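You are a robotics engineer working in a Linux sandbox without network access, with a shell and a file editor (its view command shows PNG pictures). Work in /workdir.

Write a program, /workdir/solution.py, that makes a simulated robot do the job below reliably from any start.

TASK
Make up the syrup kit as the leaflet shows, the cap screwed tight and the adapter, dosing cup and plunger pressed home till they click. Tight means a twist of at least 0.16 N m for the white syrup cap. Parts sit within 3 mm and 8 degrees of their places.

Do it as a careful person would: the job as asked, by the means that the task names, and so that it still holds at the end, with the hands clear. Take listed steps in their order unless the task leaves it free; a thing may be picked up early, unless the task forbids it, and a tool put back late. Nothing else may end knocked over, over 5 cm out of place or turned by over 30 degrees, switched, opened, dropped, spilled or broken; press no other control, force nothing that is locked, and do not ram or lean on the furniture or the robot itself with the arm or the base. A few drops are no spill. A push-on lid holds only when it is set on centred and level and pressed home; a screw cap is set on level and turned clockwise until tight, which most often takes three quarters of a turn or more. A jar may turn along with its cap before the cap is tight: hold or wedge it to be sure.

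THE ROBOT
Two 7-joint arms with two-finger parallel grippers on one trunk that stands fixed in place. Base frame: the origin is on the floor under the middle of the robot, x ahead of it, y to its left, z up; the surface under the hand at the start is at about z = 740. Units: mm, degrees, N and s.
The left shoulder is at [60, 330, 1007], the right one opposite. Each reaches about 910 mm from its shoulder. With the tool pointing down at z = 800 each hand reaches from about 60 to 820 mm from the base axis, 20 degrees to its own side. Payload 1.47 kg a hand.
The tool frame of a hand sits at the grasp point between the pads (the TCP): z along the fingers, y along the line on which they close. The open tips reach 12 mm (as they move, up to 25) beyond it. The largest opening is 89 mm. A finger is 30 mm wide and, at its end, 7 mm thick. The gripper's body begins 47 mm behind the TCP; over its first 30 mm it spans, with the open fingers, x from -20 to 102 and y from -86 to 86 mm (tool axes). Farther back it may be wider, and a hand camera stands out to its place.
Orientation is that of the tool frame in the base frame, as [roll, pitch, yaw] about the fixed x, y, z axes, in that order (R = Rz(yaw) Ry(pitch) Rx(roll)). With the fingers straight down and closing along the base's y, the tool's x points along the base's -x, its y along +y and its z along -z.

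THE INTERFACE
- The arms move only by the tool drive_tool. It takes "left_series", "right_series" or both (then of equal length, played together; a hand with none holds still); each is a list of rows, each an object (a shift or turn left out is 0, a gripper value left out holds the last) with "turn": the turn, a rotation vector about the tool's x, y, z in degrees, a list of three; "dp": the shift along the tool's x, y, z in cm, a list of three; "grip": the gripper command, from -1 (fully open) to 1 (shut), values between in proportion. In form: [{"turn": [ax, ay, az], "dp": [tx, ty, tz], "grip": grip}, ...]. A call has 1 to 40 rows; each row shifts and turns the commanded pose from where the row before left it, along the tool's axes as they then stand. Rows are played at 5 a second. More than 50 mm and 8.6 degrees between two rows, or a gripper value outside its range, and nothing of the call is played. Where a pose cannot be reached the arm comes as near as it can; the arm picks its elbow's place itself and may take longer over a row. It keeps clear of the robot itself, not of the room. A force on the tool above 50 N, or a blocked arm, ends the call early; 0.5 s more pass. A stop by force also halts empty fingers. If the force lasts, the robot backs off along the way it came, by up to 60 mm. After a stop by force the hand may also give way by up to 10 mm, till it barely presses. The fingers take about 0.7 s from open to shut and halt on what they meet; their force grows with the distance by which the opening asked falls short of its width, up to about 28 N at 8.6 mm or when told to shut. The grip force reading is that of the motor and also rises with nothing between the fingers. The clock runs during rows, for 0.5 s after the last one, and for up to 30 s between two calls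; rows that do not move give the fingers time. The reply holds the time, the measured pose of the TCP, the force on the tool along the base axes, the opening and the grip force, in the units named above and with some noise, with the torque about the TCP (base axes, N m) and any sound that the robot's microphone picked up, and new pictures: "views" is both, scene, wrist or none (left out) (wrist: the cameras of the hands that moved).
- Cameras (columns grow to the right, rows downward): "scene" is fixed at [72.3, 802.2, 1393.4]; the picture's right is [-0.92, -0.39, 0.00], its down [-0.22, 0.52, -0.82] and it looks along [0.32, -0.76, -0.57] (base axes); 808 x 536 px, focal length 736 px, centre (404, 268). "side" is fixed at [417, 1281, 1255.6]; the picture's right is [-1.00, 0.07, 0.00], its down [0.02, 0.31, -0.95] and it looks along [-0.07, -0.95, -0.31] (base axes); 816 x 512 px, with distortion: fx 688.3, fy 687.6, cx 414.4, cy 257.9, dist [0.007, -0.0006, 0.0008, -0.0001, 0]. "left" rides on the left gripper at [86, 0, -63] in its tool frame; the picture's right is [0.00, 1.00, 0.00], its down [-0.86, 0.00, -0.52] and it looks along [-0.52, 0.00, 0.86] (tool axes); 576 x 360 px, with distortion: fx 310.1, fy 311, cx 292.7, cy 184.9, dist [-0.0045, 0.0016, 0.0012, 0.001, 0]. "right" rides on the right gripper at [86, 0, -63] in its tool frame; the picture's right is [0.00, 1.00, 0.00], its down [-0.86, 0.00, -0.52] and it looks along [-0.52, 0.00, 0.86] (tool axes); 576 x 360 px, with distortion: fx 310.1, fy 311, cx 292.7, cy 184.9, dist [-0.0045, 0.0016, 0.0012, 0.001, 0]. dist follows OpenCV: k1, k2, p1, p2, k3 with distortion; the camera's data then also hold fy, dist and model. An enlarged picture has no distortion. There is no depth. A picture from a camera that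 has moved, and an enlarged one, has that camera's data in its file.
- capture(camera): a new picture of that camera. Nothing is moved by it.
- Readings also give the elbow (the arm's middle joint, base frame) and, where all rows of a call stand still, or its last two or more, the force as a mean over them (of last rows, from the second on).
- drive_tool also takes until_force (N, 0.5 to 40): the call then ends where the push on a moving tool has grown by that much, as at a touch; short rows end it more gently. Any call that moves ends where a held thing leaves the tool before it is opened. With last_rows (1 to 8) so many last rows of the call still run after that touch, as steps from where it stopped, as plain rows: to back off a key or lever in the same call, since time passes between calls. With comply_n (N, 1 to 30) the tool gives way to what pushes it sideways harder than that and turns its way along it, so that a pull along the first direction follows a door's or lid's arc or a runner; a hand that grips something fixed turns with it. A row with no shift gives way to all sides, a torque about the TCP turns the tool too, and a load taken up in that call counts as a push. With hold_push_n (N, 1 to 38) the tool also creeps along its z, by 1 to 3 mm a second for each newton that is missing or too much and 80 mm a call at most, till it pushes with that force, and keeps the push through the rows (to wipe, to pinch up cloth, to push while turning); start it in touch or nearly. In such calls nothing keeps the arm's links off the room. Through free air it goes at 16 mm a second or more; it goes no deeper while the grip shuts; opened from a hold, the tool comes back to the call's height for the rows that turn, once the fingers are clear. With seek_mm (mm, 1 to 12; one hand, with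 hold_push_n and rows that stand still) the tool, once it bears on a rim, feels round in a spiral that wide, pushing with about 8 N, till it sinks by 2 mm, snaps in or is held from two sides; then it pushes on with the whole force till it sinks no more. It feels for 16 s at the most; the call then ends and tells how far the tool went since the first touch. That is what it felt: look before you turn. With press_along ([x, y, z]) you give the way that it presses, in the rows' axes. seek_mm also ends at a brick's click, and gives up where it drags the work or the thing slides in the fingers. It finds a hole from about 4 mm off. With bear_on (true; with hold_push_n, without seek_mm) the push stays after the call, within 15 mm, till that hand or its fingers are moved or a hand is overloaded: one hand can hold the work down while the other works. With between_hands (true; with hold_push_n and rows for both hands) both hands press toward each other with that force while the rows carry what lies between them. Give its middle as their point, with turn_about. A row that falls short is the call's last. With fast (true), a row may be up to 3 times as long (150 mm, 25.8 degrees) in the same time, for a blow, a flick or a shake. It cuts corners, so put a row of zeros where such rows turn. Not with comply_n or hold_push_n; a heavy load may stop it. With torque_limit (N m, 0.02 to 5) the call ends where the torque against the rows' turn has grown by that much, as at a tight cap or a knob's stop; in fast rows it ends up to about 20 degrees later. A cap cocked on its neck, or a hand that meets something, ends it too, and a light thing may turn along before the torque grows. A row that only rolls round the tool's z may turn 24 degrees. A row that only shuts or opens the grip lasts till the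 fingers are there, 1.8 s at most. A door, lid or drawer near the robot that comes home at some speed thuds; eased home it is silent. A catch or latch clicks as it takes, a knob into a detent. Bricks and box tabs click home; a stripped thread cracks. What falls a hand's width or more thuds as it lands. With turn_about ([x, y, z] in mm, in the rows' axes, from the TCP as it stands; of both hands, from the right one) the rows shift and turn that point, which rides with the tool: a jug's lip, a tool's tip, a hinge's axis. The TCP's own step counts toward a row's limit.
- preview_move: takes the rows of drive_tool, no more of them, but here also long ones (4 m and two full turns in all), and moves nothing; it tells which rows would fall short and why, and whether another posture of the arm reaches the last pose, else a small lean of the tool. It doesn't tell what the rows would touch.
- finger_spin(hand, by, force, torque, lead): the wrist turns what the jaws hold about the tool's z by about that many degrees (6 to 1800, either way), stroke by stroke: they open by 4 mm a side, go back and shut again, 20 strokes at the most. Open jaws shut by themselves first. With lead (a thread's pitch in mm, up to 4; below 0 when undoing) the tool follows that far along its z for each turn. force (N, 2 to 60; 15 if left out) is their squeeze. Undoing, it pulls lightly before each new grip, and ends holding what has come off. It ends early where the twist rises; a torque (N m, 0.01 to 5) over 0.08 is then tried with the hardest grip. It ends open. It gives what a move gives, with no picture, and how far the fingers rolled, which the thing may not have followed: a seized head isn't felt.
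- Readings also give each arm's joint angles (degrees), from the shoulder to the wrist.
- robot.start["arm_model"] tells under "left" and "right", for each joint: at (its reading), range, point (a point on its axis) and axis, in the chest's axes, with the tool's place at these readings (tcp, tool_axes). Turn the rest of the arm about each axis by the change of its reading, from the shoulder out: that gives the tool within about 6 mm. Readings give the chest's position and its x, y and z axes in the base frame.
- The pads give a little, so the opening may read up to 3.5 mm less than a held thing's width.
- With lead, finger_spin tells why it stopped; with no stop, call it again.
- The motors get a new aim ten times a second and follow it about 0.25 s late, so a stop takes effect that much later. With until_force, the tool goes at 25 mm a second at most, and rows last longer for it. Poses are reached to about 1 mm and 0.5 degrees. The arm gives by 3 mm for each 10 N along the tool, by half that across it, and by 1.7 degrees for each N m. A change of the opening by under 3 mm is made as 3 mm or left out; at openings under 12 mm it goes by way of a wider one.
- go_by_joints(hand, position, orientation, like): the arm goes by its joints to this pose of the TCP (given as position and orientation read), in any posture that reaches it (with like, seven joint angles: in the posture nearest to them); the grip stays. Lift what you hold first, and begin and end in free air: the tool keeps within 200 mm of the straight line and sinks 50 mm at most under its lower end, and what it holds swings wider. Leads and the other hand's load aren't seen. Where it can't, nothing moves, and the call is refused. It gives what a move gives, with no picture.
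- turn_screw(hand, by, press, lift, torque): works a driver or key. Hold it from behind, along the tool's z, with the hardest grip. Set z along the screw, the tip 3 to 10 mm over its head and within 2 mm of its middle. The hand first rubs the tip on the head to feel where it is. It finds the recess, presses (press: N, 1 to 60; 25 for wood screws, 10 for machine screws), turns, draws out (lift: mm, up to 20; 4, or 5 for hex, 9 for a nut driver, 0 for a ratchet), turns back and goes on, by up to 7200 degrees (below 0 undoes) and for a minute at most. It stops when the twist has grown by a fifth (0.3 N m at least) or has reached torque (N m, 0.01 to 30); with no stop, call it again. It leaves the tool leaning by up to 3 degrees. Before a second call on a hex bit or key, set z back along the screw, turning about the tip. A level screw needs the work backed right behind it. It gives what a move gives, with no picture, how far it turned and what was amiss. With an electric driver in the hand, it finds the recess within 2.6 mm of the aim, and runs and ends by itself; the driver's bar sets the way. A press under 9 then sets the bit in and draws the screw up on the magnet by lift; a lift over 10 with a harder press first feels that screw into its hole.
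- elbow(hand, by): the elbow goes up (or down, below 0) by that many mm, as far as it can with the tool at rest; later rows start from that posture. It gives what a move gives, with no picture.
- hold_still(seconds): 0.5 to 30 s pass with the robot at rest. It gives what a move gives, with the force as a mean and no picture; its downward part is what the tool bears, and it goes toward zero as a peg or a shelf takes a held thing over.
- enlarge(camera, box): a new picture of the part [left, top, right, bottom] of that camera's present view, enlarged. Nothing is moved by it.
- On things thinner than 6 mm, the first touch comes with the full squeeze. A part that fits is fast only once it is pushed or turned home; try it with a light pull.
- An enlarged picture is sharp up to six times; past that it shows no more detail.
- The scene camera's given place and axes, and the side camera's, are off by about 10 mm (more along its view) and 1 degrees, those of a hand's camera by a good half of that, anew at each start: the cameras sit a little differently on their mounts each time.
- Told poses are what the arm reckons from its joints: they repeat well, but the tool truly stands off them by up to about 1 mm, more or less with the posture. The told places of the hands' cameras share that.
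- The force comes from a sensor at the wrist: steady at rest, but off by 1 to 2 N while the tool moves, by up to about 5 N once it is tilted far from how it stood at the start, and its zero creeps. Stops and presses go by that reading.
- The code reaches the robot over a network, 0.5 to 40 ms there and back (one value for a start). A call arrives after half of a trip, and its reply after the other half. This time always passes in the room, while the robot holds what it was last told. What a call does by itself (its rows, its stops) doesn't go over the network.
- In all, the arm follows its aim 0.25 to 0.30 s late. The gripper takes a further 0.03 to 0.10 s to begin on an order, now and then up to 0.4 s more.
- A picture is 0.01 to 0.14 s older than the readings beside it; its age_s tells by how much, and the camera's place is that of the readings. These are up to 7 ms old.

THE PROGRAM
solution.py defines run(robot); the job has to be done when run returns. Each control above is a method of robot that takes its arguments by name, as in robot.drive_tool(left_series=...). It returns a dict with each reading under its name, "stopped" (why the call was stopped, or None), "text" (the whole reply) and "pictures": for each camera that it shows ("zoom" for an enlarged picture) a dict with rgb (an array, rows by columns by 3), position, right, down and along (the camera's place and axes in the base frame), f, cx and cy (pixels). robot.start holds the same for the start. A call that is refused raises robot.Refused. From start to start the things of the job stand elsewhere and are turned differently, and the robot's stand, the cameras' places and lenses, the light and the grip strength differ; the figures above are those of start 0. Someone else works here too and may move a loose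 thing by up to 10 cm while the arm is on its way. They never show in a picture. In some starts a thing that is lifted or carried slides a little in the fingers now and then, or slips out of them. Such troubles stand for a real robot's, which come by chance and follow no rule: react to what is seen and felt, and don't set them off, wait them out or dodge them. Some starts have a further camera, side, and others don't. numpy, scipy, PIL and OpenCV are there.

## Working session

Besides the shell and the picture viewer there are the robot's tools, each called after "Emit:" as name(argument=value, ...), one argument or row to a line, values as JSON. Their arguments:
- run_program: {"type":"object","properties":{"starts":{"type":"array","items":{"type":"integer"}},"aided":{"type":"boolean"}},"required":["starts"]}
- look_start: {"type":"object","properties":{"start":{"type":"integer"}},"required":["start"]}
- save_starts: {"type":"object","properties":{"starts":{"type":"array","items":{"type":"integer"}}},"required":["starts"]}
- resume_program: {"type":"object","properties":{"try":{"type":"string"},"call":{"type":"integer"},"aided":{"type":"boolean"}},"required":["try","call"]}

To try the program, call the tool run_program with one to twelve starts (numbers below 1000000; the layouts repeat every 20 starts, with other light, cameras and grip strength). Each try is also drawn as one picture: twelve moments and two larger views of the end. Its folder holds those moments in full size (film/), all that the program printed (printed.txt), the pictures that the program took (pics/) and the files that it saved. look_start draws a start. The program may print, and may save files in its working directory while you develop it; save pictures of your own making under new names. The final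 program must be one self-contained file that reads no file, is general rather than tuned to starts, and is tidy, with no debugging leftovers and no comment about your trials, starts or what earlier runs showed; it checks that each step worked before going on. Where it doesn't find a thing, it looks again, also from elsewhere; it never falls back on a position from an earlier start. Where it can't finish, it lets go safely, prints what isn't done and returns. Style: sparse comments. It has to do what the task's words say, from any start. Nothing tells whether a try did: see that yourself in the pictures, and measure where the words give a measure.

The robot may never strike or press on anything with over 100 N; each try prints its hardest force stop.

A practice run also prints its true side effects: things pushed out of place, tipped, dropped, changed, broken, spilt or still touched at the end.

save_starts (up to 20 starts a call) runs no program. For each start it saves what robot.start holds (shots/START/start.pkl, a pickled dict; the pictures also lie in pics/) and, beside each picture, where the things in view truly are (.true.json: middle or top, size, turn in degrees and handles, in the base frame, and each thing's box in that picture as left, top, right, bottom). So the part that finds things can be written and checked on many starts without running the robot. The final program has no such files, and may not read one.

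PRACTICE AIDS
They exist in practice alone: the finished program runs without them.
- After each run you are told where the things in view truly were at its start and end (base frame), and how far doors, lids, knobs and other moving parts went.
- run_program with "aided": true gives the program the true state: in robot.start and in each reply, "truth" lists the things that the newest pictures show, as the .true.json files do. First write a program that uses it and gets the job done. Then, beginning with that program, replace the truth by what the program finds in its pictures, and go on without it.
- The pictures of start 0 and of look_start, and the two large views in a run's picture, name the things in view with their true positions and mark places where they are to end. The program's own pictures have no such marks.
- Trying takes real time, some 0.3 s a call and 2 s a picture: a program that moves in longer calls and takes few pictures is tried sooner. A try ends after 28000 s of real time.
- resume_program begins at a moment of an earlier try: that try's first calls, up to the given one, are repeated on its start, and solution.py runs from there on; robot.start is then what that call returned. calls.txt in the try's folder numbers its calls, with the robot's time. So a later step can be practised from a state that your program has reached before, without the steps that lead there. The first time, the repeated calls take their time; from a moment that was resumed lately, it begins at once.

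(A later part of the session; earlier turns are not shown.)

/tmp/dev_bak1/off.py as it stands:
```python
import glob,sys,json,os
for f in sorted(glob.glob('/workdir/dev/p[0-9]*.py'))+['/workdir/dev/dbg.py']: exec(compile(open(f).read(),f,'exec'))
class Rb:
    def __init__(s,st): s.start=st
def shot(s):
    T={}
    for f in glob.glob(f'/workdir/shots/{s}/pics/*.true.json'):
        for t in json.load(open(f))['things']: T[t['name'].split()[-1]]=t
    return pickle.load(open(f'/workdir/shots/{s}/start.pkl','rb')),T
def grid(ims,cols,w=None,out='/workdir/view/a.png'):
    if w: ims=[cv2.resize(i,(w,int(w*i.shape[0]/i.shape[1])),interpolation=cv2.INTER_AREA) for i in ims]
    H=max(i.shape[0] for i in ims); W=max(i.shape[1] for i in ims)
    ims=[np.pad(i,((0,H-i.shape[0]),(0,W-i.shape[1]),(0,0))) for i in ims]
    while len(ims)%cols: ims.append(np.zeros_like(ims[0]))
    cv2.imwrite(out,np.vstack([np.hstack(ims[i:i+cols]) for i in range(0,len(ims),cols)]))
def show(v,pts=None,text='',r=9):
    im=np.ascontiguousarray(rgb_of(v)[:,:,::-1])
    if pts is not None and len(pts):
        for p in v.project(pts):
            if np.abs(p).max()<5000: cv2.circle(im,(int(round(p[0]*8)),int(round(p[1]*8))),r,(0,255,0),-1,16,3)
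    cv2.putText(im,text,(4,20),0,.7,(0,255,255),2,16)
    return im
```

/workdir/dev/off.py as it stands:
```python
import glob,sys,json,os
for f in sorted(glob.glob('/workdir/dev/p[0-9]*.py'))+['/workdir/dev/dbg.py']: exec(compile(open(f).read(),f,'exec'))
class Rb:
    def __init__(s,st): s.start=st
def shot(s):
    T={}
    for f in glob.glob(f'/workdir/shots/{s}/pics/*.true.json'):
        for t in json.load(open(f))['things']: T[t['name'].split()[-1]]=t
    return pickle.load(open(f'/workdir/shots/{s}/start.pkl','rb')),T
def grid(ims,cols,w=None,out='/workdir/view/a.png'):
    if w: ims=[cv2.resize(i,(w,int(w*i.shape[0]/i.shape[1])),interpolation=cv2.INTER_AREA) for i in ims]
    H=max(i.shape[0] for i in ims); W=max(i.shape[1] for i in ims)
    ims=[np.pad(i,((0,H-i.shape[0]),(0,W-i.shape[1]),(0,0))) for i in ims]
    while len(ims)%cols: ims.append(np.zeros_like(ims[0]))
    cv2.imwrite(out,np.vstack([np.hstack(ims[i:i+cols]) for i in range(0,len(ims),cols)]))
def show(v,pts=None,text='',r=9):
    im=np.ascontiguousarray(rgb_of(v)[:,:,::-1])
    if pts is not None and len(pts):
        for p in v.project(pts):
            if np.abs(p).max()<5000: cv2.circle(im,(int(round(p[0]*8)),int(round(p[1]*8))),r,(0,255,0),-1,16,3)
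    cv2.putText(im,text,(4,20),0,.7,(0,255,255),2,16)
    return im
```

```bash
cd /workdir; cat dev/p5_look.py dev/p6_job.py
```

```text
# ---------------------------------------------------------------- finding things

class Surveyor:
    """Keeps the room's picture of where things are up to date."""

    def __init__(self, room, arms):
        self.room, self.arms = room, arms
        self.ready, self.rounds = False, 0

    def lookouts(self):
        """Takes each arm to places from which it overlooks the table, other ones in each round."""
        middle = self.room.board.pose[0] * [1, 0.8, 1] if self.room.board.pose else np.array([480.0, 0, BOARD_Z])
        swing, out = ((0, 130), (20, 180), (-20, 70), (-8, 230))[self.rounds % 4]
        self.rounds += 1
        for arm in self.arms:
            arm.other.park()
            arm.grip(FULL_OPENING)
            for yaw, tilts, ahead in (180, (20, 10, 0, -10), 0), (0, (36, 25, 15, 5), 0 if self.ready else 200):
                target, yaw = middle + [ahead, out * arm.chain.side, 0], yaw + swing * arm.chain.side
                if arm.visit([viewpoint(target, yaw, tilt, 450, (0, -0.15)) for tilt in tilts]):
                    yield arm

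    def find_fixtures(self):
        room, views = self.room, []
        best = {room.board: (None, 0.72), room.holder: (None, 0.55), room.leaflet: (None, 0.6)}
        while not all(pose for pose, _ in best.values()):
            if len(views) > 12:
                raise Missing('the board, the holder or the leaflet was not found')
            for arm in self.lookouts():
                views.append((arm, arm.picture()))
                for thing in best:
                    best[thing] = max(best[thing], room.find_flat(thing, views[-1][1]), key=lambda found: found[1])
            for thing in best:
                thing.pose = best[thing][0]
            room.stands.pose = room.board.pose
        for arm in self.arms:
            self.calibrate(arm)
        for arm, view in views:
            view.remount(arm.mount)
        for thing in room.board, room.leaflet:
            self.refit(thing, [view for _, view in views], 14)
        room.stands.pose, self.ready, self.rounds = room.board.pose, True, 0

    def refit(self, thing, views, reach):
        outline_at = self.room.seen(thing)
        views = [view for view in views if len(outline_at(thing.pose, view)) > 0.4 * len(thing.marks)]
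        if views:
            thing.pose = fit(outline_at, thing.pose, views, [9, 9, 0.5, 0.1, 0.1, 2], reach)[0]

    def calibrate(self, arm):
        """Works out how the camera sits on the hand from close looks at the holder from all sides."""
        room, holder = self.room, self.room.holder
        corners, views, seen = holder.marks[::6, 0], [], []
        arm.other.park()
        behind = azimuth(arm.chain.points[0] - holder.pose[0])
        for yaw, tilt, distance, aside in ((-130, 0, 260, 0), (-50, 15, 230, 0.3), (30, 5, 300, -0.3), (130, 20, 230, 0)):
            if arm.visit([viewpoint(holder.pose[0], behind + yaw * share, tilt + more, distance, (aside, -0.1))
                          for more in (0, -15, 15) for share in (1, 0.8, 1.2, 0.5)]):
                arm.rest()
                view = arm.close_up(holder.hulls()[0], 22)
                pose, merit = room.search(holder, view, [holder.pose], 28, 1.2, [5, 5, 6, 1, 1, 3])
                if merit > 0.55:
                    views.append(view)
                    seen.append(view.project(holder.point(corners, pose)))
        start = np.concatenate([np.zeros(6), holder.pose[0][:2], [HOLDER_Z, azimuth(holder.pose[1][:, 0])]])

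        def misses(x):
            points = holder.point(corners, (x[6:9], rot(x[9] * UP)))
            for view in views:
                view.remount(x[:6])
            return np.concatenate([(view.project(points) - pixels).ravel() / view.scale(x[6:9]) for view, pixels in zip(views, seen)]
                                  + [(x - start) / [5, 5, 5, 0.6, 0.6, 0.6, 10, 10, 1, 3]])

        result = least_squares(misses, start)
        if len(views) < 3 or np.std(result.fun) > 0.5:
            raise Trouble(f'the looks of the {arm.hand} camera at the holder do not agree')
        arm.mount, holder.pose = result.x[:6], (result.x[6:9], rot(result.x[9] * UP))

    def find_holder(self, arm):
        """Looks for the holder in all that the camera sees; returns that view."""
        room, wide = self.room, arm.picture()
        pose, merit = room.find_flat(room.holder, wide)
        if merit > 0.4:
            view = arm.close_up(room.holder.point(room.holder.marks[:, 0], pose), 12)
            pose, merit = room.search(room.holder, view, [pose], 8, 1.0, [5, 5, 1, 0.1, 0.1, 3])
        if merit > 0.6:
            room.shift_kit(room.holder, pose)
        return wide

    def survey(self, parts):
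        """Looks for the parts wherever they may be; the first of them has to be found."""
        room = self.room
        room.kit = [thing for thing in room.kit if thing not in parts]
        for part in parts:
            part.pose = None
        for again in range(5):
            missing, views, guesses = [part for part in parts if not part.pose], [], []
            if not missing or again > 1 and parts[0].pose:
                break
            for arm in self.lookouts():
                wide = self.find_holder(arm)
                for part, poses in [(part, poses) for part in missing for poses in room.made_places(part)]:
                    if wide.shows(poses[0][0]):
                        views.append(arm.close_up(poses[0][0], 55))
                        guesses.append((part, *room.search(part, views[-1], poses, 8, 0.7, [3, 3, 3, 4, 4, 0])))
                on_holder = room.holder.point([[-25, 0, 8], [30, 0, 8]])
                for spot in [*room.spots(wide, 110 + 80 * again)[:len(missing) + 4], *(on_holder[wide.shows(on_holder)] if again else ())]:
                    views.append(arm.close_up(spot, 65))
                    guesses += [(part, *found) for part in missing for found in room.find_part(part, views[-1], spot)]
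            room.recognise(guesses, views)
        if not parts[0].pose:
            raise Missing(f'the {parts[0].name} was not found')

    def look(self, arm, thing, tilt):
        """Measures a thing near the hand, from two places where there is room."""
        room, views = self.room, []
        points = np.vstack(thing.hulls())
        points = points[points[:, 2] > points[:, 2].max() - 35]
        aside = -50 * unit(arm.pose[1][:, 0] * LEVEL)
        if not arm.can_move(aside):
            aside = 45 * UP
        for shift in [None, aside, -aside] if arm.can_move(aside) else [None]:
            if shift is not None:
                arm.shift(shift)
            if len(views) < 2:
                arm.rest()
                views.append(arm.close_up(points, 12))
        pose, merit = room.measure(thing, views, tilt)
        if merit < 0.41:
            raise Trouble(f'the {thing.name} is not where it was')
        room.shift_kit(thing, pose)

    def look_in_hand(self, arm, part):
        """The part's pose in the tool frame; None where it isn't made out."""
        arm.rest()
        view = arm.close_up(part.point(part.rims[:, 0], compose(arm.pose, arm.hold)), 7, with_load=False)
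        hold, merit = self.room.measure_held(part, view, arm.pose, arm.hold)
        return hold if merit > 0.33 else None


# ---------------------------------------------------------------- the job

ROLLS = rot(np.outer(np.arange(0, 360, 15), UP))
Reach = namedtuple('Reach', 'worth rotation joints')
Plan = namedtuple('Plan', 'arm hold width opening pick place goal')


class Job:
    def __init__(self, robot):
        room = self.room = Room()
        self.arms = left, right = Arm(robot, 'left', room), Arm(robot, 'right', room)
        left.other, right.other = right, left
        self.eyes = Surveyor(room, self.arms)
        self.to_do = list(room.parts)

    def reach(self, arm, pose, hold, opening, rise=None, ignore=()):
        """The best way for the hand to have a part at that pose, and the posture from which to go there."""
        R = pose[1] @ ROLLS @ hold[1].T
        R = R[R[:, 2, 2] < -0.35]
        if not len(R):
            return None
        positions = pose[0] - R @ hold[0]
        near, reached = arm.postures(positions, R)
        far, too = arm.chain.inverse(positions + (rise * UP if rise else -65 * R[:, :, 2]), R, near)
        gap, room = arm.clearance(near, opening, ignore), arm.clearance(far, opening, ignore)
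        crossing = np.maximum(-arm.chain.side * (positions - 200 * R[:, :, 2])[:, 1], 0)
        strain = (np.abs(near[:, 4]) / 15 + np.maximum(np.abs(near[:, 6]) - 110, 0) / 10 + np.abs(near[:, 6]) / 100
                  + np.maximum(70 - near[:, 3], 0) / 6 + np.maximum(25 - arm.chain.room(far), 0) / 4 + crossing / 70
                  + 2 * ((R @ CAMERA_AXES)[:, 2, 2] > -0.5))
        worth = np.where(reached & too & (gap > 1) & (room > 8), np.minimum(gap, 10) + np.minimum(room, 45) / 6 - strain, -np.inf)
        best = worth.argmax()
        return Reach(worth[best], R[best], far[best]) if np.isfinite(worth[best]) else None

    def picks(self, part, steepest):
        """The possible ways to pick a part up with the fingers slanting no more than that to its axis, the best first."""
        picks = []
        for slant, hold, width in part.holds(self.room.level):
            for arm in self.arms if slant <= steepest else ():
                for spare in 14, 6:
                    pick = self.reach(arm, part.pose, hold, width + spare, ignore=[part])
                    if pick:
                        pick = pick._replace(worth=pick.worth + spare / 3 - slant / 15)
                        picks.append(Plan(arm, hold, width, width + spare, pick, None, None))
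                        break
        return sorted(picks, key=lambda plan: -plan.pick.worth)[:10]

    def complete(self, picks, part, goal):
        """The best of the picks with which the part can be brought to the goal."""
        plans = [plan._replace(place=self.reach(plan.arm, goal, plan.hold, plan.width + 10, 70, [part])) for plan in picks]
        return max((plan for plan in plans if plan.place), key=lambda plan: plan.pick.worth + plan.place.worth, default=None)

    def free_places(self, part):
        """Poses in which the part can be put down on the board: standing before lying, and near the holder."""
        room = self.room
        spots = room.board.point(lattice(np.arange(-100, 61, 40), np.arange(-270, 271, 45), [0]))
        gaps = np.min([thing.distance(spots + 10 * UP) for thing in room.things([room.board, part])], 0)
        spots = spots[np.argsort(np.linalg.norm(spots - room.holder.pose[0], axis=1) - 6 * np.minimum(gaps, 90))[:5]]
        standing = [] if part in (room.barrel, room.plunger) else [UP]
        for axis in standing + [unit(heading(yaw) + 0.09 * UP) for yaw in (180, 120, 240, 75, 285)]:
            for spot in spots:
                yield spot + axis * LEVEL * part.height / 2 + (part.drop(axis) + 8) * UP, upright(axis)

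    def choose(self, part, choosy):
        """A plan that takes the part to its seat or, where that can't be done (well) in one go, to a better place."""
        picks = self.picks(part, 68 if part.height > 50 else 0)
        plan = self.complete(picks, part, self.room.over_seat(part, self.room.seats[part].enough))
        if plan and (plan.pick.worth > 3 or not choosy):
            return plan
        picks = self.picks(part, 180)
        for goal in self.free_places(part):
            detour = self.complete(picks, part, goal)
            if detour and (not plan or detour.pick.worth > plan.pick.worth + 3):
                return detour._replace(goal=goal)
            if detour:
                break
        if not plan:
            raise Trouble(f'there is no way to take the {part.name}')
        return plan

    def pick_up(self, part, choosy):
        for _ in range(3):
            plan, before = self.choose(part, choosy), part.pose
            arm = plan.arm
            arm.other.park()
            arm.travel(plan.pick.joints)
            arm.grip(plan.opening)
            self.eyes.look(arm, part, 6)
            if length(part.pose[0] - before[0]) < 5 and angle(part.pose[1][:, 2], before[1][:, 2]) < 8:
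                break
        axis = part.pose[1][:, 2] if angle(part.pose[1][:, 2], UP) > 4 else UP
        R = align(plan.pick.rotation @ plan.hold[1][:, 2], axis) @ plan.pick.rotation
        arm.settle(part.pose[0] - 24 * R[:, 2], R, plan.hold[0], 0.5)
        goal = part.pose[0] - R @ plan.hold[0]
        if arm.move(goal, R, step=5, until_force=5) and length(arm.pose[0] - goal) > 2.5:
            raise Trouble(f'the fingers met something beside the {part.name}')
        arm.hold = relative(arm.pose, (part.pose[0], upright(axis)))
        seen = self.eyes.look_in_hand(arm, part)
        if not seen or length(part.point((PADS - arm.hold[0]) @ arm.hold[1], seen) - PADS) > 4:
            raise Trouble(f'the {part.name} has moved')
        if not -4.5 < arm.grip(0) - plan.width < 1.5:
            raise Trouble(f'the fingers did not shut on the {part.name}')
        arm.part, arm.hold = part, (arm.hold[0] * [1, 0, 1], arm.hold[1])
        arm.taken_from, part.pose = part.pose, None
        arm.lift()
        return plan

    def carry(self, arm, goal, above):
        """Takes the part in the hand to that far above the goal."""
        way = self.reach(arm, goal, arm.hold, arm.opening + 10, above)
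        if not way:
            raise Trouble(f'there is no way to bring the {arm.part.name} to its place')
        arm.ferry(way.joints)

    def aim(self, arm, axis):
        """Looks at how the part sits in the fingers; returns the tool's rotation that sets it along axis."""
        arm.hold = self.eyes.look_in_hand(arm, arm.part) or arm.hold
        return align(arm.pose[1] @ arm.hold[1][:, 2], axis) @ arm.pose[1]

    def let_go(self, arm, opening=None):
        arm.part = None
        arm.grip(opening or arm.opening + 12)
        arm.shift(-30 * arm.pose[1][:, 2], step=8)
        for by in -35 * arm.pose[1][:, 2], 35 * UP:
            if arm.can_move(by):
                arm.shift(by)
                break

    def put_down(self, arm, goal):
        self.carry(arm, goal, 45)
        R = self.aim(arm, goal[1][:, 2])
        arm.settle(goal[0] + 30 * UP, R, arm.hold[0], 0.5)
        arm.shift(-50 * UP, step=3, until_force=3)
        arm.part.pose = compose(arm.pose, arm.hold)
        self.let_go(arm)

    def set_in(self, arm, part):
        """Lowers the part in the hand into its seat, feeling for the way in where it lands on the rim."""
        room, seat = self.room, self.room.seats[part]
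        self.carry(arm, room.over_seat(part, seat.enough), seat.enough + (30 if part is room.bottle else 50))
        self.eyes.look(arm, seat.base, {room.holder: 0.1, room.barrel: 3}.get(seat.base, 1))
        R = self.aim(arm, UP)
        mouth, end = seat.base.point(seat.mouth), part.point(-part.height * UP, arm.hold)

        def depth():
            return (mouth - arm.pose[0] - arm.pose[1] @ end)[2]

        # The barrel stands loosely and would be dragged along, so the plunger taps for its bore.
        taps = [(2, 0), (-2, 0), (0, 2), (0, -2), (4, 0), (-4, 0)] if part is room.plunger else []
        for tap in (0, 0), *taps:
            arm.settle(mouth + unit(R.T[:2] * LEVEL).T @ tap + 5 * UP, R, end)
            touched = arm.shift((depth() - seat.depth - 9) * UP, step=2, until_force=3)
            if depth() > seat.enough:
                break
        if depth() < seat.enough and not taps:
            arm.play([{}] * 3, hold_push_n=8, seek_mm=3.5, press_along=(-UP @ arm.pose[1]).tolist())
        if depth() < seat.enough or not touched:
            raise Trouble(f'the {part.name} did not go into its place')

    def install(self, part):
        room = self.room
        for choosy in True, False, False:
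            plan = self.pick_up(part, choosy)
            arm = plan.arm
            if not plan.goal:
                break
            self.put_down(arm, plan.goal)
            self.eyes.look(arm, part, 6)
        else:
            raise Trouble(f'the {part.name} could not be brought into a good position')
        for last in False, False, True:
            try:
                self.set_in(arm, part)
                break
            except Trouble:
                if last or not arm.part:
                    raise
                arm.lift()
                self.eyes.find_holder(arm)
        arm.part = None
        if part is room.cap:
            self.screw(arm, 6)
        self.let_go(arm)
        part.pose = room.over_seat(part, room.seats[part].depth - 1)
        self.eyes.look(arm, part, 3)
        if not room.is_seated(part):
            raise Trouble(f'the {part.name} does not sit in its place')
        room.kit.append(part)

    def hover(self, part, hold, opening):
        """Brings a hand over a part of the kit; returns the arm."""
        ways = [(arm, self.reach(arm, (part.pose[0], np.eye(3)), hold, opening, ignore=[part])) for arm in self.arms]
        ways = [(arm, way) for arm, way in ways if way]
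        if not ways:
            raise Trouble(f'there is no way to reach the {part.name}')
        arm, way = max(ways, key=lambda pair: pair[1].worth + 5 * (length(pair[0].pose[0] - part.pose[0]) < 150))
        arm.other.park()
        arm.travel(way.joints)
        arm.grip(opening)
        return arm

    def press(self, part):
        """Presses a part with the shut fingertips till it clicks."""
        room, tips = self.room, finger_reach(0) * UP
        arm = self.hover(part, (tips + UP, downward(0)), 0)
        self.eyes.look(arm, part, 2)
        home = room.over_seat(part, room.seats[part].depth)[0]
        arm.settle(part.pose[0] + 4 * UP, align(arm.pose[1][:, 2], -UP) @ arm.pose[1], tips, 0.5)
        if arm.move(arm.pose[0] * LEVEL + (home + tips - 9) * UP, step=2, until_force=4):
            spot = arm.pose[0]
            for force in 6, 12, 18, 24, 30, 36:
                if not room.clicks:
                    arm.bear(force, spot)
        arm.ease_off()
        arm.shift(65 * UP)
        if not room.clicks:
            raise Trouble(f'the {part.name} did not click')
        part.pose = part.pose[0] * LEVEL + home * UP, part.pose[1]

    def screw(self, arm, push):
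        """One clockwise stroke with the cap in the fingers; returns its angle if the twist ended it, else None."""
        spot, before = arm.pose[0], arm.joints[6]
        for force in np.arange(6, push + 1, 6):
            arm.bear(force, spot)
        rows = int(min(160 + arm.chain.side * arm.joints[6], 320) / 8)
        stopped = arm.play([{'turn': [0, 0, 8]}] * max(rows, 1), hold_push_n=push, torque_limit=TWIST, bear_on=True,
                           turn_about=arm.hold[0].tolist())
        tight = stopped and 'torque' in arm.reply['stopped']
        arm.ease_off()
        return abs(arm.joints[6] - before) if tight else None

    def tighten(self, cap):
        """Turns the cap stroke by stroke; pushing down on it keeps the bottle from turning along."""
        _, hold, width = next(cap.holds(self.room.level))
        arm, turned = self.hover(cap, hold, width + 14), None
        for push in 24, 24, 24, 30, 30, 30:
            arm.travel(np.append(arm.joints[:6], arm.chain.side * 160))
            self.eyes.look(arm, cap, 1)
            R = align(arm.pose[1][:, 2], -UP) @ arm.pose[1]
            arm.settle(cap.pose[0] + 16 * UP, R, hold[0], 0.3)
            arm.move(cap.pose[0] - R @ hold[0], R, step=5, until_force=5)
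            if abs(arm.grip(0) - width + 1) > 2.5:
                raise Trouble('the fingers did not shut on the cap')
            arm.hold = hold
            turned = self.screw(arm, push)
            self.let_go(arm, width + 14)
            if turned is not None and turned < 45:
                return
        raise Trouble('the cap did not come tight')

    def free_hands(self):
        """Puts down whatever is held, and takes the hands out of the way."""
        for arm in self.arms:
            if arm.part:
                arm.lift()
                self.eyes.find_holder(arm)
                goals = (goal for goal in self.free_places(arm.part) if self.reach(arm, goal, arm.hold, arm.opening + 10, 45))
                self.put_down(arm, next(goals, arm.taken_from))
            elif arm.pose[0][2] < 930:
                self.let_go(arm)
        for arm in sorted(self.arms, key=lambda arm: -abs(arm.pose[0][1])):
            arm.park()

    def work(self):
        """Does the steps that are left, beginning with a fresh look at everything."""
        room = self.room
        self.free_hands()
        if not self.eyes.ready:
            self.eyes.find_fixtures()
        self.to_do[0].pose = None
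        while self.to_do:
            part = self.to_do[0]
            if not part.pose:
                self.eyes.survey(self.to_do)
            if part not in room.kit:
                room.clicks = 0
                self.install(part)
            if part is room.cap:
                self.tighten(part)
            elif part in (room.adapter, room.cup, room.plunger):
                self.press(part)
            self.to_do.pop(0)


def persist(step, tries, robot):
    for _ in range(tries):
        try:
            return step()
        except (Trouble, robot.Refused) as trouble:
            print('Setback:', trouble)
            if isinstance(trouble, Missing):
                break


def run(robot):
    job = Job(robot)
    persist(job.work, 14, robot)
    persist(job.free_hands, 3, robot)
    print('Not done: ' + ', '.join(part.name for part in job.to_do) if job.to_do else 'The kit is made up.')
```

```bash
cd /workdir; cat dev/mk.sh dev/dbg.py dev/dbg2.py; cat /tmp/ed.py /tmp/sb.sh /tmp/rp.py; ls /tmp/*.py; ls runs | tail -40
```

```text
#!/bin/bash
cd /workdir; cat dev/p[0-9]*.py "$@" > solution.py; python3 -m py_compile solution.py
import pickle, os, time
np.set_printoptions(precision=2, suppress=True, linewidth=170)
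_call=Arm.call
VERB=[False]
def _logged(self, control, **a):
    try: return _call(self,control,**a)
    finally: _show(self,control)
def _show(self,control):
    r=self.reply; h=self.hand
    extra=[l for l in r['text'].split('\n') if not l.startswith(('time','left_','right_','chest','left joints','right joints','stops so far'))]
    extra=[e.replace('the force on the tool changed by as much as was asked','FORCE').replace('stopped in row','stop').replace(' hand)',')').split('; the commanded')[0] for e in extra]
    if VERB[0] or extra: print('    ',h[0],control[:5],'t',r['time'],r[h+'_position'],'F',r[h+'_force'],'Tz',r[h+'_torque'][2],'w',r[h+'_width'],*extra)
Arm.call=_logged
KNOWN={}
def truth(r):
    KNOWN.update({t['name'].split()[-1]:t for t in r.get('truth',[])}); return dict(KNOWN)
def true_pose(n,t):
    c=np.array(t['centre'],float); R=rot([0,0,t['yaw']])@rot([t['tilt'],0,0])
    if n=='board': return np.r_[c[:2],748],rot([0,0,t['yaw']+90])
    if n=='holder': return c+18*R[:,2],R
    if n=='leaflet':
        Z=rot([0,0,t['yaw']]); return c*[1,1,0]+[0,0,740]+Z@[0,-96,0],Z@rot([62,0,0])
    return c+R[:,2]*t['size'][2]/2,upright(R[:,2])
def truth_room(T,room=None):
    room=room or Room()
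    for n,t in T.items():
        if hasattr(room,n): getattr(room,n).pose=true_pose(n,t)
    room.stands.pose=room.board.pose
    return room
def arms_for(robot,room):
    L,R=Arm(robot,'left',room),Arm(robot,'right',room); L.other,R.other=R,L
    return L,R
def dump(name,o): pickle.dump(o,open(name+'.pkl','wb'))
def rgb_of(v): return np.clip(np.exp(v.shade)-9.5,0,255).astype('u1')
def raw(v): return dict(rgb=rgb_of(v),position=v.told[0],right=v.told[1][:,0],down=v.told[1][:,1],along=v.told[1][:,2],f=v.focal[0],fy=v.focal[1],cx=v.centre[0]+.5,cy=v.centre[1]+.5,screen=v.screen,mount=np.r_[(v.eye-v.told[0])@v.told[1],rotvec(v.told[1].T@v.axes)])
def cooked(d,mount=None): return View(d,d['mount'] if mount is None else mount,d['screen'])
DATA=[]; ROBOT=[]
def now_truth(): return dict(KNOWN)
class Tap:
    def __init__(s,r): s._r=r; s.start=r.start; s.Refused=r.Refused; truth(r.start); s.n=0
    def __getattr__(s,k):
        f=getattr(s._r,k)
        def g(**a):
            try: r=f(**a)
            except s.Refused as e: print('    refused',k,str(e)[:120]); raise
            s.n+=1; truth(r); return r
        return g
def state(room): return {t.name:t.pose for t in room.things()}
def err(name,pose):
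    if name not in KNOWN or pose is None: return ''
    t=true_pose(name,KNOWN[name]); return 'err %s %.1f'%(pose[0]-t[0],angle(pose[1][:,2],t[1][:,2]))
VIEWS=[]
_cu=Arm.close_up
def _cu2(self,*a,**k):
    v=_cu(self,*a,**k); VIEWS.append(v); return v
Arm.close_up=_cu2
WIDE=[]; _pi=Arm.picture
def _pi2(self):
    v=_pi(self); WIDE.append(v); return v
Arm.picture=_pi2
MER=[]; _se=Room.search
def _se2(self,*a,**k):
    r=_se(self,*a,**k); MER.append(r[1]); return r
Room.search=_se2
LAST=[0]; _me=Room.measure
def _me2(self,*a,**k):
    r=_me(self,*a,**k); LAST[0]=r[1]; return r
Room.measure=_me2
def wrap(cls,name):
    f=getattr(cls,name)
    def g(self,arm,th,*a):
        VIEWS.clear(); MER.clear(); LAST[0]=0; st=state(self.room); hold=arm.hold; inh=name!='look'; start=compose(arm.pose,arm.hold) if inh else th.pose; r=None
        try:
            r=f(self,arm,th,*a); return r
        finally:
            pose=compose(arm.pose,r or hold) if inh else th.pose; sup=max(MER,default=0) if inh else LAST[0]
            DATA.append(dict(kind=name,name=th.name,views=[raw(v) for v in VIEWS],state=st,start=start,pose=pose,T=now_truth(),tool=arm.pose,hold=hold,args=a,kit=[k.name for k in self.room.kit],n=ROBOT[0].n,sup=sup,held=bool(arm.part)))
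            print('  #%d'%ROBOT[0].n,name,arm.hand[0],th.name,'sup %.2f'%sup,np.array(MER),'moved',(r or hold)[0]-hold[0] if inh else pose[0]-start[0],'%.1f'%angle(pose[1][:,2],start[1][:,2]),err(th.name,pose) or ('at %s %.1f'%(pose[0],angle(pose[1][:,2],UP))))
    setattr(cls,name,g)
wrap(Surveyor,'look'); wrap(Surveyor,'look_in_hand')
VER=[]; _ve=Room.verify
def _ve2(self,part,pose,views):
    r=_ve(self,part,pose,views); VER.append((part.name,r[0],r[1])); return r
Room.verify=_ve2
_re=Room.recognise
def _re2(self,guesses,views):
    VER.clear(); st=state(self); kit=[k.name for k in self.kit]; _re(self,guesses,views)
    DATA.append(dict(kind='survey',name='survey',views=[raw(v) for v in views],wide=[raw(v) for v in WIDE[-4:]],state=st,after=state(self),kit=kit,guesses=[(p.name,q,m) for p,q,m in guesses],checked=list(VER),T=now_truth(),n=ROBOT[0].n))
    print('#%d survey'%ROBOT[0].n,len(views),'views')
    for p in self.parts:
        if p.name not in st:
            ms=sorted([m for n,q,m in VER if n==p.name],reverse=True); own=[m for n,q,m in VER if q is p.pose]
            print('     ',p.name,np.array(own),np.array(ms[:4]),'MISSING' if not p.pose else '%s %.0f %s %s'%(p.pose[0],angle(p.pose[1][:,2],UP),err(p.name,p.pose),'KIT'*(p in self.kit)))
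Room.recognise=_re2
def logged(cls,name):
    f=getattr(cls,name)
    def g(self,*a,**k):
        print('#%d'%ROBOT[0].n,name,*[getattr(x,'name',getattr(x,'hand','')) for x in a]); r=f(self,*a,**k)
        if name=='screw': print('   ->',r)
        if name=='find_holder': print('   ->',self.room.holder.pose[0],err('holder',self.room.holder.pose))
        return r
    setattr(cls,name,g)
for n in('pick_up','set_in','put_down','press','screw','tighten','free_hands'): logged(Job,n)
logged(Surveyor,'find_holder')
_cal=Surveyor.calibrate
def _cal2(self,arm):
    _cal(self,arm); print('mount',arm.mount,err('holder',self.room.holder.pose))
Surveyor.calibrate=_cal2
import sys,io,traceback
_run=run; JOB=[]; _ji=Job.__init__
def _ji2(self,r): _ji(self,r); JOB.append(self)
Job.__init__=_ji2
def run(robot):
    robot=Tap(robot); ROBOT.append(robot); out=sys.stdout; sys.stdout=buf=io.StringIO()
    try: _run(robot)
    except Exception: print('CRASH',traceback.format_exc()[-900:])
    finally:
        sys.stdout=out; dump('data',DATA); open('log.txt','w').write(buf.getvalue()); t=buf.getvalue()
        print(*[l for l in t.splitlines() if l.startswith(('Setback','Not done','The kit'))],t[t.index('CRASH'):] if 'CRASH' in t else '',sep='\n')
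def sub(f,old,new):
    f='/workdir/dev/'+f; s=open(f).read(); assert s.count(old)==1,(f,old,s.count(old)); open(f,'w').write(s.replace(old,new))
def between(f,a,b,new):
    f='/workdir/dev/'+f; s=open(f).read(); i=s.index(a); j=s.index(b,i) if b else len(s); open(f,'w').write(s[:i]+new+s[j:])
#!/bin/bash
# setbacks with context
grep -v -E 'find_holder|   -> \[' runs/$1/log.txt | grep -B${2:-4} -A${3:-8} '^Setback' | sed -E 's/ +/ /g; s/look_in_hand/inh/' | cut -c1-170 | head -${4:-60}
exec(open('/tmp/dv.py').read().split("if __name__")[0])
from multiprocessing import Pool
cv2.setNumThreads(1)
def replay(a):
    f,d=a; room=room_of(d); room.kit=[getattr(room,k) for k in d['kit']]; th=getattr(room,d['name']); V=[cooked(v) for v in d['views']]
    if not V: return None
    if d['kind']=='look': pose,s=room.measure(th,V,*d['args'])
    else:
        h,s=room.measure_held(th,V[0],d['tool'],d['hold']); pose=h and compose(d['tool'],h)
    pose=pose or d['start']; t=true_pose(th.name,d['T'][th.name]); H=th.height if th.name!='holder' else 0
    mid=lambda p:p[0]-p[1][:,2]*H/2
    mv=(th.point([0,0,-H],pose)-th.point([0,0,-H],d['start']))@(d['tool'][1] if d['kind']!='look' else np.eye(3))
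    txt='%s #%d %s %s %.2f>%.2f err %s %.1f end moved %s %.1f'%(f.split('/')[-2][:3]+'_'+f.split('start')[1].split('/')[0],d.get('n',0),'held' if d.get('held') else 'pre ' if d['kind']!='look' else 'look',th.name[:4],d.get('sup',0),s,(mid(pose)-mid(t)).round(1),angle(pose[1][:,2],t[1][:,2]),mv.round(1),angle(pose[1][:,2],d['start'][1][:,2]))
    return txt,s,[show(v,room.seen(th)(pose,v)[:,0],txt[:12]+' %.2f'%s,11) for v in V]
if __name__=='__main__':
    J=[(f,d) for f in sorted(glob.glob('/workdir/runs/'+sys.argv[1]+'*/data.pkl')) for d in pickle.load(open(f,'rb')) if d.get('name') in sys.argv[2].split(',') and d['kind'].startswith('look')]
    with Pool(2) as P: R=[r for r in P.map(replay,J,1) if r]
    lim=float(sys.argv[3]) if len(sys.argv)>3 else 2
    print('\n'.join(r[0] for r in R if r[1]<lim)); print('mean',np.mean([r[1] for r in R]),len(R))
    grid([i for r in sorted(R,key=lambda r:r[1]) for i in r[2]][:12],4,480)
/tmp/a.py
/tmp/b.py
/tmp/c.py
/tmp/d.py
/tmp/dv.py
/tmp/e1.py
/tmp/e2.py
/tmp/e3.py
/tmp/e4.py
/tmp/e5.py
/tmp/e6.py
/tmp/e7.py
/tmp/ed.py
/tmp/fa.py
/tmp/flat.py
/tmp/fp.py
/tmp/ft.py
/tmp/ft2.py
/tmp/g.py
/tmp/hold.py
/tmp/k.py
/tmp/lay.py
/tmp/lf.py
/tmp/lw.py
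/tmp/lw2.py
/tmp/mont.py
/tmp/ov.py
/tmp/park.py
/tmp/pl.py
/tmp/pr.py
/tmp/prof.py
/tmp/rp.py
/tmp/rv.py
/tmp/sh.py
/tmp/sheet.py
/tmp/sp.py
/tmp/st.py
/tmp/sv.py
/tmp/sv1.py
/tmp/sv2.py
/tmp/sv3.py
/tmp/sv4.py
/tmp/sw.py
/tmp/t.py
/tmp/t1.py
/tmp/t2.py
/tmp/t3.py
/tmp/t4.py
/tmp/tab.py
/tmp/tick.py
/tmp/top.py
/tmp/tune.py
/tmp/wd.py
/tmp/wd2.py
031_start43
031_start45
031_start47
031_start50
031_start52
031_start55
032_start40
032_start43
032_start45
032_start47
032_start51
032_start58
033_start41
033_start46
033_start48
033_start49
033_start51
033_start53
033_start54
033_start58
034_start42
034_start44
034_start48
034_start50
034_start55
034_start56
034_start57
034_start59
034_start68
034_start72
035_start42
035_start44
035_start48
035_start60
035_start61
035_start63
035_start66
035_start67
035_start71
035_start78
```

```bash
cd /workdir; sed -E 's/ +/ /g; s/look_in_hand/inh/' runs/035_start78/log.txt | cut -c1-190 | grep -v -E 'find_holder|-> \[' | sed -n 1,140p | tail -75
```

```text
 l drive t 560.3 [471.2, 197.1, 867.7] F [-0.3, 0.6, 1.7] Tz 0.01 w 34.6 stop 15 (left): FORCE
 #420 look l cup sup 0.70 [0.77 0.73] moved [ 0.57 -0.12 0.07] 0.2 err [ 0.78 -0. -1.55] 0.2
#420 press cup
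 #428 look l cup sup 0.71 [0.79 0.68] moved [-0.18 0.02 -0.11] 0.0 err [ 0.6 0.02 -1.66] 0.2
 l drive t 581.3 [470.4, 197.0, 878.1] F [-0.5, 0.7, 1.8] Tz 0.01 w 0.0 stop 4 (left): FORCE
 l drive t 586.1 [470.2, 197.0, 876.3] F [-1.5, 0.9, 16.7] Tz 0.0 w 0.0 heard: snap
#438 pick_up barrel 
 #447 look l barrel sup 0.53 [0.48 0.55] moved [-5.02 2.36 -0.57] 1.7 err [-0.85 0.81 -0.82] 1.6
 #455 look l barrel sup 0.52 [0.57 0.56] moved [ 0.12 -0.02 -0.71] 0.4 err [-0.73 0.8 -1.53] 1.8
 #460 inh l barrel sup 0.73 [0.7 0.73] moved [-0.29 -0.08 -0.31] 1.5 err [-0.49 1.44 -1.54] 2.1
#462 set_in left barrel
 #471 look l holder sup 0.84 [0.92 0.41] moved [-0.08 0.86 -0.11] 0.0 err [ 0.5 0.22 -0.26] 0.0
 #473 inh l barrel sup 0.44 [0.44 0.38] moved [0.07 0.37 0.03] 1.0 err [-0.25 0.97 -0.24] 0.1
 l drive t 637.3 [482.9, 120.5, 832.1] F [-1.4, 1.5, 2.8] Tz -0.02 w 14.7 stop 9 (left): FORCE
 l drive t 640.5 [483.8, 120.0, 811.2] F [-1.5, 1.3, 4.4] Tz -0.07 w 14.7 the left tool went since the first touch: [0.5, -0.4, -19.9] stop 3 (left): it sank and bears again, or is held from
 #488 look l barrel sup 0.42 [0.43 0.55] moved [-2.62 3.07 9.34] 2.0 err [-1.42 1.31 10.13] 2.3
#488 pick_up plunger 
 #498 look l plunger sup 0.72 [0.88 0.88] moved [0.75 0.02 1.4 ] 0.3 err [ 1.13 -0.38 0.96] 0.1
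 #502 inh l plunger sup 0.92 [0.83 0.92] moved [-0.11 -0.04 0.66] 0.7 err [ 1.09 -0.48 0.6 ] 0.7
#504 set_in left plunger
 #512 look l barrel sup 0.50 [0.57 0.44] moved [ 4.06 -2.35 -0.85] 5.2 err [ 2.64 -1.04 9.28] 5.2
 #514 inh l plunger sup 0.85 [0.74 0.85] moved [-0.01 -0.26 0.59] 0.4 err [1.14 0.28 0.17] 0.3
 l drive t 684.1 [472.1, 142.1, 925.2] F [-0.1, 0.5, 1.3] Tz 0.01 w 17.9 stop 10 (left): FORCE
 l drive t 690.1 [473.4, 141.2, 925.1] F [0.0, 0.2, 1.1] Tz 0.0 w 17.9 stop 10 (left): FORCE
 l drive t 702.5 [470.2, 143.2, 861.4] F [-0.1, 0.3, 0.9] Tz 0.01 w 17.9 stop 40 (left): FORCE
 #538 look l plunger sup 0.80 [0.44 0.57] moved [-1.09 -0.78 -8.4 ] 0.6 err [0.68 0.26 0.83] 0.4
#538 press plunger
 #546 look l plunger sup 0.73 [0.85 1. ] moved [-0.18 0.24 -0.24] 0.7 err [0.5 0.5 0.58] 1.1
Setback: the plunger did not click
#551 free_hands
#600 survey 22 views
 plunger [0.67] [0.67 0.59] [470.71 141.19 847.79] 1 err [-1.29 0.19 3.79] 0.8 KIT
#600 press plunger
 #615 look l plunger sup 0.78 [0.7 0.94] moved [ 1.42 -0.4 -3.16] 0.6 err [ 0.13 -0.21 0.64] 0.6
Setback: the plunger did not click
#622 free_hands
#663 survey 19 views
 plunger [0.67] [0.67] [470.94 140.7 845.87] 3 err [-1.06 0.7 1.87] 2.8 KIT
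#663 press plunger
 #674 look l plunger sup 0.78 [0.63 0.96] moved [ 1.4 -0.16 -1.24] 2.0 err [0.35 0.54 0.63] 0.8
Setback: the plunger did not click
#680 free_hands
#732 survey 26 views
 plunger [0.66] [0.66 0.45] [470.73 141.33 847.88] 1 err [-1.27 1.33 3.88] 0.9 KIT
#732 press plunger
 #742 look l plunger sup 0.76 [0.7 0.93] moved [ 1.73 -0.75 -3.17] 0.9 err [0.46 0.59 0.72] 0.3
Setback: the plunger did not click
#749 free_hands
#803 survey 28 views
 plunger [0.72] [0.72 0.58] [470.86 140.96 847.28] 1 err [-1.14 0.96 3.28] 0.6 KIT
#803 press plunger
 #815 look l plunger sup 0.77 [0.67 0.95] moved [ 1.41 -0.2 -2.66] 0.3 err [0.27 0.76 0.62] 0.9
Setback: the plunger did not click
#822 free_hands
#872 survey 23 views
 plunger [0.66] [0.66 0.64] [470.73 141.09 847.77] 1 err [-1.27 1.09 3.77] 0.8 KIT
#872 press plunger
 #886 look l plunger sup 0.77 [0.68 0.94] moved [ 1.72 -0.36 -2.98] 0.9 err [0.45 0.72 0.79] 0.2
Setback: the plunger did not click
#893 free_hands
#936 survey 21 views
 plunger [0.68] [0.68] [471.05 140.81 845.78] 3 err [-0.95 0.81 1.78] 2.8 KIT
#936 press plunger
 #947 look l plunger sup 0.79 [0.65 0.95] moved [ 1.2 -0.06 -1.22] 1.9 err [0.24 0.75 0.57] 0.9
Setback: the plunger did not click
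#952 free_hands
#1004 survey 26 views
 plunger [0.68] [0.68 0.45] [470.81 141.25 847.56] 1 err [-1.19 1.25 3.56] 1.0 KIT
#1004 press plunger
 #1014 look l plunger sup 0.78 [0.67 0.95] moved [ 1.58 -0.66 -2.92] 1.1 err [0.39 0.59 0.64] 0.1
Setback: the plunger did not click
#1021 free_hands
#1075 survey 28 views
 plunger [0.7] [0.7 0.56] [470.72 140.82 847.68] 1 err [-1.28 0.82 3.68] 0.6 KIT
#1075 press plunger
```

```bash
cd /workdir; /tmp/sb.sh 035_start48 6 6 50; cat /tmp/dv.py; cat /tmp/ov.py
```

```text
 #166 inh l bottle sup 0.66 [0.66 0.62] moved [ 0.06 -0.11 0.22] 0.1 err [ 0.79 -1. -0.17] 0.1
 l drive t 246.9 [465.0, 147.3, 855.3] F [-0.2, -0.5, 0.3] Tz 0.0 w 24.3 stop 20 (left): FORCE
 #180 look l bottle sup 0.72 [0.84 0.87] moved [-0.89 0.4 -0.89] 0.2 err [ 0.57 -0.71 -0.14] 0.2
#180 pick_up adapter 
 #189 look l adapter sup 0.87 [0.95 1. ] moved [-0.06 0.63 -0.45] 0.8 err [ 0.77 -0.84 -0.41] 0.8
 #193 inh l adapter sup 0.27 [0.21 0.27] moved [0. 0. 0.] 0.0 err [70.77 -3.84 -0.31] 0.0
Setback: the adapter has moved
#193 free_hands
#267 survey 45 views
 adapter [0.64] [0.64 0.64 0.22] [359.76 422.06 760.53] 0 err [ 0.76 -0.94 0.03] 0.1 
 cap [0.59] [0.59 0.59 0.46 0.46] [549.3 406.41 767.99] 0 err [ 0.3 -1.59 -0.01] 0.1 
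 cup [0.61] [0.61 0.54 0.4 0.33] [312.21 -39.81 763.02] 2 err [ 1.21 -0.81 -6.98] 2.3 
 barrel [0.32] [0.32 0.31 0.26 0.2 ] [646.09 174.29 752.6 ] 88 err [32.68 65.68 -0.05] 171.5 
--
#523 set_in left barrel
 #532 look l holder sup 0.33 [0.2 0.26] moved [0. 0. 0.] 0.0 err [ 1.74 -1.19 0.47] 0.0
#536 set_in left barrel
 #544 look l holder sup 0.33 [0.24 0.24] moved [0. 0. 0.] 0.0 err [ 1.74 -1.19 0.47] 0.0
#548 set_in left barrel
 #556 look l holder sup 0.33 [0.22 0.24] moved [0. 0. 0.] 0.0 err [ 1.74 -1.19 0.47] 0.0
Setback: the holder is not where it was
#556 free_hands
#559 put_down left 
 #565 inh l barrel sup 0.84 [0.84 0.83] moved [ 0.26 -0.01 0.13] 0.5 err [-76.27 -4.46 -0.18] 167.0
 l drive t 741.8 [327.9, 121.2, 781.2] F [0.1, -0.7, 0.2] Tz 0.02 w 15.2 stop 15 (left): FORCE
#616 survey 24 views
 barrel [0.42] [0.42 0.4 0.37 0.36] [301.67 125.83 758.65] 85 err [-76.09 -4.47 -2. ] 170.0 
exec(open('/workdir/dev/off.py').read())
def room_of(d):
    room=Room()
    for n,p in d['state'].items(): getattr(room,n).pose=p
    return room
def overlay(d,k,pose=None,text=None):
    room=room_of(d); th=getattr(room,d['name']); v=cooked(d['views'][k])
    return show(v,room.seen(th)(pose or d['pose'],v)[:,0],text or d['kind']+' '+d['name'],11)
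if __name__=='__main__':
    D=pickle.load(open(glob.glob('/workdir/runs/%s*/data.pkl'%sys.argv[1])[0],'rb')); ims=[]
    for d in D:
        if d['kind']!='survey' and (len(sys.argv)<3 or d['name'] in sys.argv[2:]):
            ims+=[overlay(d,k) for k in range(len(d['views']))]
    grid(ims,4,480)
exec(open('/tmp/dv.py').read().split("if __name__")[0])
ims=[]
for a in sys.argv[2:]:
    s,ns=a.split(':'); D=pickle.load(open(glob.glob('/workdir/runs/%s_start%s/data.pkl'%(sys.argv[1],s))[0],'rb'))
    for d in D:
        if str(d.get('n')) in ns.split(',') and d['kind']!='survey': ims+=[overlay(d,k,text='%s #%d'%(s,d['n'])) for k in range(len(d['views']))]
grid(ims,3 if len(ims)<10 else 4,640 if len(ims)<10 else 480)
```

```bash
cd /workdir; python3 /tmp/ov.py 035 48:532,544 78:471,488,512; cat dev/off.py; sed -E 's/ +/ /g; s/look_in_hand/inh/' runs/035_start48/log.txt | cut -c1-170 | awk '/^#523/,0' | head -60
```

```text
import glob,sys,json,os
for f in sorted(glob.glob('/workdir/dev/p[0-9]*.py'))+['/workdir/dev/dbg.py']: exec(compile(open(f).read(),f,'exec'))
class Rb:
    def __init__(s,st): s.start=st
def shot(s):
    T={}
    for f in glob.glob(f'/workdir/shots/{s}/pics/*.true.json'):
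        for t in json.load(open(f))['things']: T[t['name'].split()[-1]]=t
    return pickle.load(open(f'/workdir/shots/{s}/start.pkl','rb')),T
def grid(ims,cols,w=None,out='/workdir/view/a.png'):
    if w: ims=[cv2.resize(i,(w,int(w*i.shape[0]/i.shape[1])),interpolation=cv2.INTER_AREA) for i in ims]
    H=max(i.shape[0] for i in ims); W=max(i.shape[1] for i in ims)
    ims=[np.pad(i,((0,H-i.shape[0]),(0,W-i.shape[1]),(0,0))) for i in ims]
    while len(ims)%cols: ims.append(np.zeros_like(ims[0]))
    cv2.imwrite(out,np.vstack([np.hstack(ims[i:i+cols]) for i in range(0,len(ims),cols)]))
def show(v,pts=None,text='',r=9):
    im=np.ascontiguousarray(rgb_of(v)[:,:,::-1])
    if pts is not None and len(pts):
        for p in v.project(pts):
            if np.abs(p).max()<5000: cv2.circle(im,(int(round(p[0]*8)),int(round(p[1]*8))),r,(0,255,0),-1,16,3)
    cv2.putText(im,text,(4,20),0,.7,(0,255,255),2,16)
    return im
#523 set_in left barrel
 #532 look l holder sup 0.33 [0.2 0.26] moved [0. 0. 0.] 0.0 err [ 1.74 -1.19 0.47] 0.0
#533 find_holder left
 -> [469.74 123.81 784.47] err [ 1.74 -1.19 0.47] 0.0
#536 set_in left barrel
 #544 look l holder sup 0.33 [0.24 0.24] moved [0. 0. 0.] 0.0 err [ 1.74 -1.19 0.47] 0.0
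#545 find_holder left
 -> [469.74 123.81 784.47] err [ 1.74 -1.19 0.47] 0.0
#548 set_in left barrel
 #556 look l holder sup 0.33 [0.22 0.24] moved [0. 0. 0.] 0.0 err [ 1.74 -1.19 0.47] 0.0
Setback: the holder is not where it was
#556 free_hands
#557 find_holder left
 -> [469.74 123.81 784.47] err [ 1.74 -1.19 0.47] 0.0
#559 put_down left 
 #565 inh l barrel sup 0.84 [0.84 0.83] moved [ 0.26 -0.01 0.13] 0.5 err [-76.27 -4.46 -0.18] 167.0
 l drive t 741.8 [327.9, 121.2, 781.2] F [0.1, -0.7, 0.2] Tz 0.02 w 15.2 stop 15 (left): FORCE
#576 find_holder left
 -> [466.55 123.94 782.83] err [-1.45 -1.06 -1.17] 0.0
#592 find_holder right
 -> [469.71 123.39 783.66] err [ 1.71 -1.61 -0.34] 0.0
#605 find_holder right
 -> [469.35 123.96 783.96] err [ 1.35 -1.04 -0.04] 0.0
#616 survey 24 views
 barrel [0.42] [0.42 0.4 0.37 0.36] [301.67 125.83 758.65] 85 err [-76.09 -4.47 -2. ] 170.0 
 plunger [0.68] [0.68 0.67 0.02] [391.5 -49.2 827.12] 1 err [ 0.5 -1.2 -0.88] 0.6 
#616 pick_up barrel 
 #625 look r barrel sup 0.45 [0.38 0.4 ] moved [0.45 0.65 0.26] 0.4 err [-75.64 -3.82 -1.74] 169.8
 #630 inh r barrel sup 0.64 [0.51 0.64] moved [ 0.9 -0.32 -1.92] 0.2 err [-76.39 -3.72 0.15] 169.6
#632 set_in right barrel
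 #640 look r holder sup 0.74 [0.65 0.55] moved [-2.18 -0.56 -2.05] 0.1 err [-0.83 -1.59 -2.09] 0.1
 #642 inh r barrel sup 0.49 [0.44 0.49] moved [0.05 1.26 0.03] 0.5 err [-3.47 0.2 -1.28] 1.5
 r drive t 825.3 [482.5, 72.2, 829.8] F [-0.1, 1.6, -0.4] Tz 0.1 w 14.8 stop 9 (right): FORCE
 r drive t 833.7 [480.0, 80.3, 809.9] F [-1.5, 1.1, 8.0] Tz 0.12 w 14.8 the right tool went since the first touch: [-2.8, 8.1, -0.1]
 #657 look r barrel sup 0.70 [0.7 0.93] moved [-0.72 5.84 -0.48] 0.4 err [ 0.28 -1.67 -1.53] 0.4
#657 pick_up plunger 
 #669 look l plunger sup 0.74 [0.95 0.85] moved [0.26 0.37 1.68] 0.5 err [ 0.76 -0.83 0.8 ] 0.2
 #676 inh l plunger sup 0.89 [0.89 0.89] moved [-0.11 -0.38 0.73] 1.1 err [ 0.98 -0.51 0.27] 1.1
#678 set_in left plunger
 #686 look l barrel sup 0.77 [0.87 0.93] moved [0.04 0.79 1.52] 1.0 err [ 0.31 -0.88 -0.01] 1.1
 #688 inh l plunger sup 0.79 [0.78 0.79] moved [0.01 0.02 0.65] 0.2 err [ 0.77 -0.88 -0.05] 0.1
 l drive t 891.7 [464.3, 95.8, 861.8] F [0.2, -0.6, 0.3] Tz 0.0 w 18.1 stop 37 (left): FORCE
 #702 look l plunger sup 0.79 [0.66 1. ] moved [-0.01 -0.35 0.37] 0.5 err [ 0.3 -1.23 0.37] 0.5
#702 press plunger
 #710 look l plunger sup 0.79 [0.72 0.97] moved [-0.14 -0.16 0.15] 0.3 err [ 0.16 -1.39 0.52] 0.7
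 l drive t 913.4 [463.7, 94.7, 869.0] F [-0.2, -0.7, 0.5] Tz 0.01 w 0.0 stop 5 (left): FORCE
 l drive t 918.1 [463.8, 95.0, 867.2] F [-1.1, -0.5, 17.8] Tz 0.0 w 0.0 heard: snap
#720 free_hands
The kit is made up.
```

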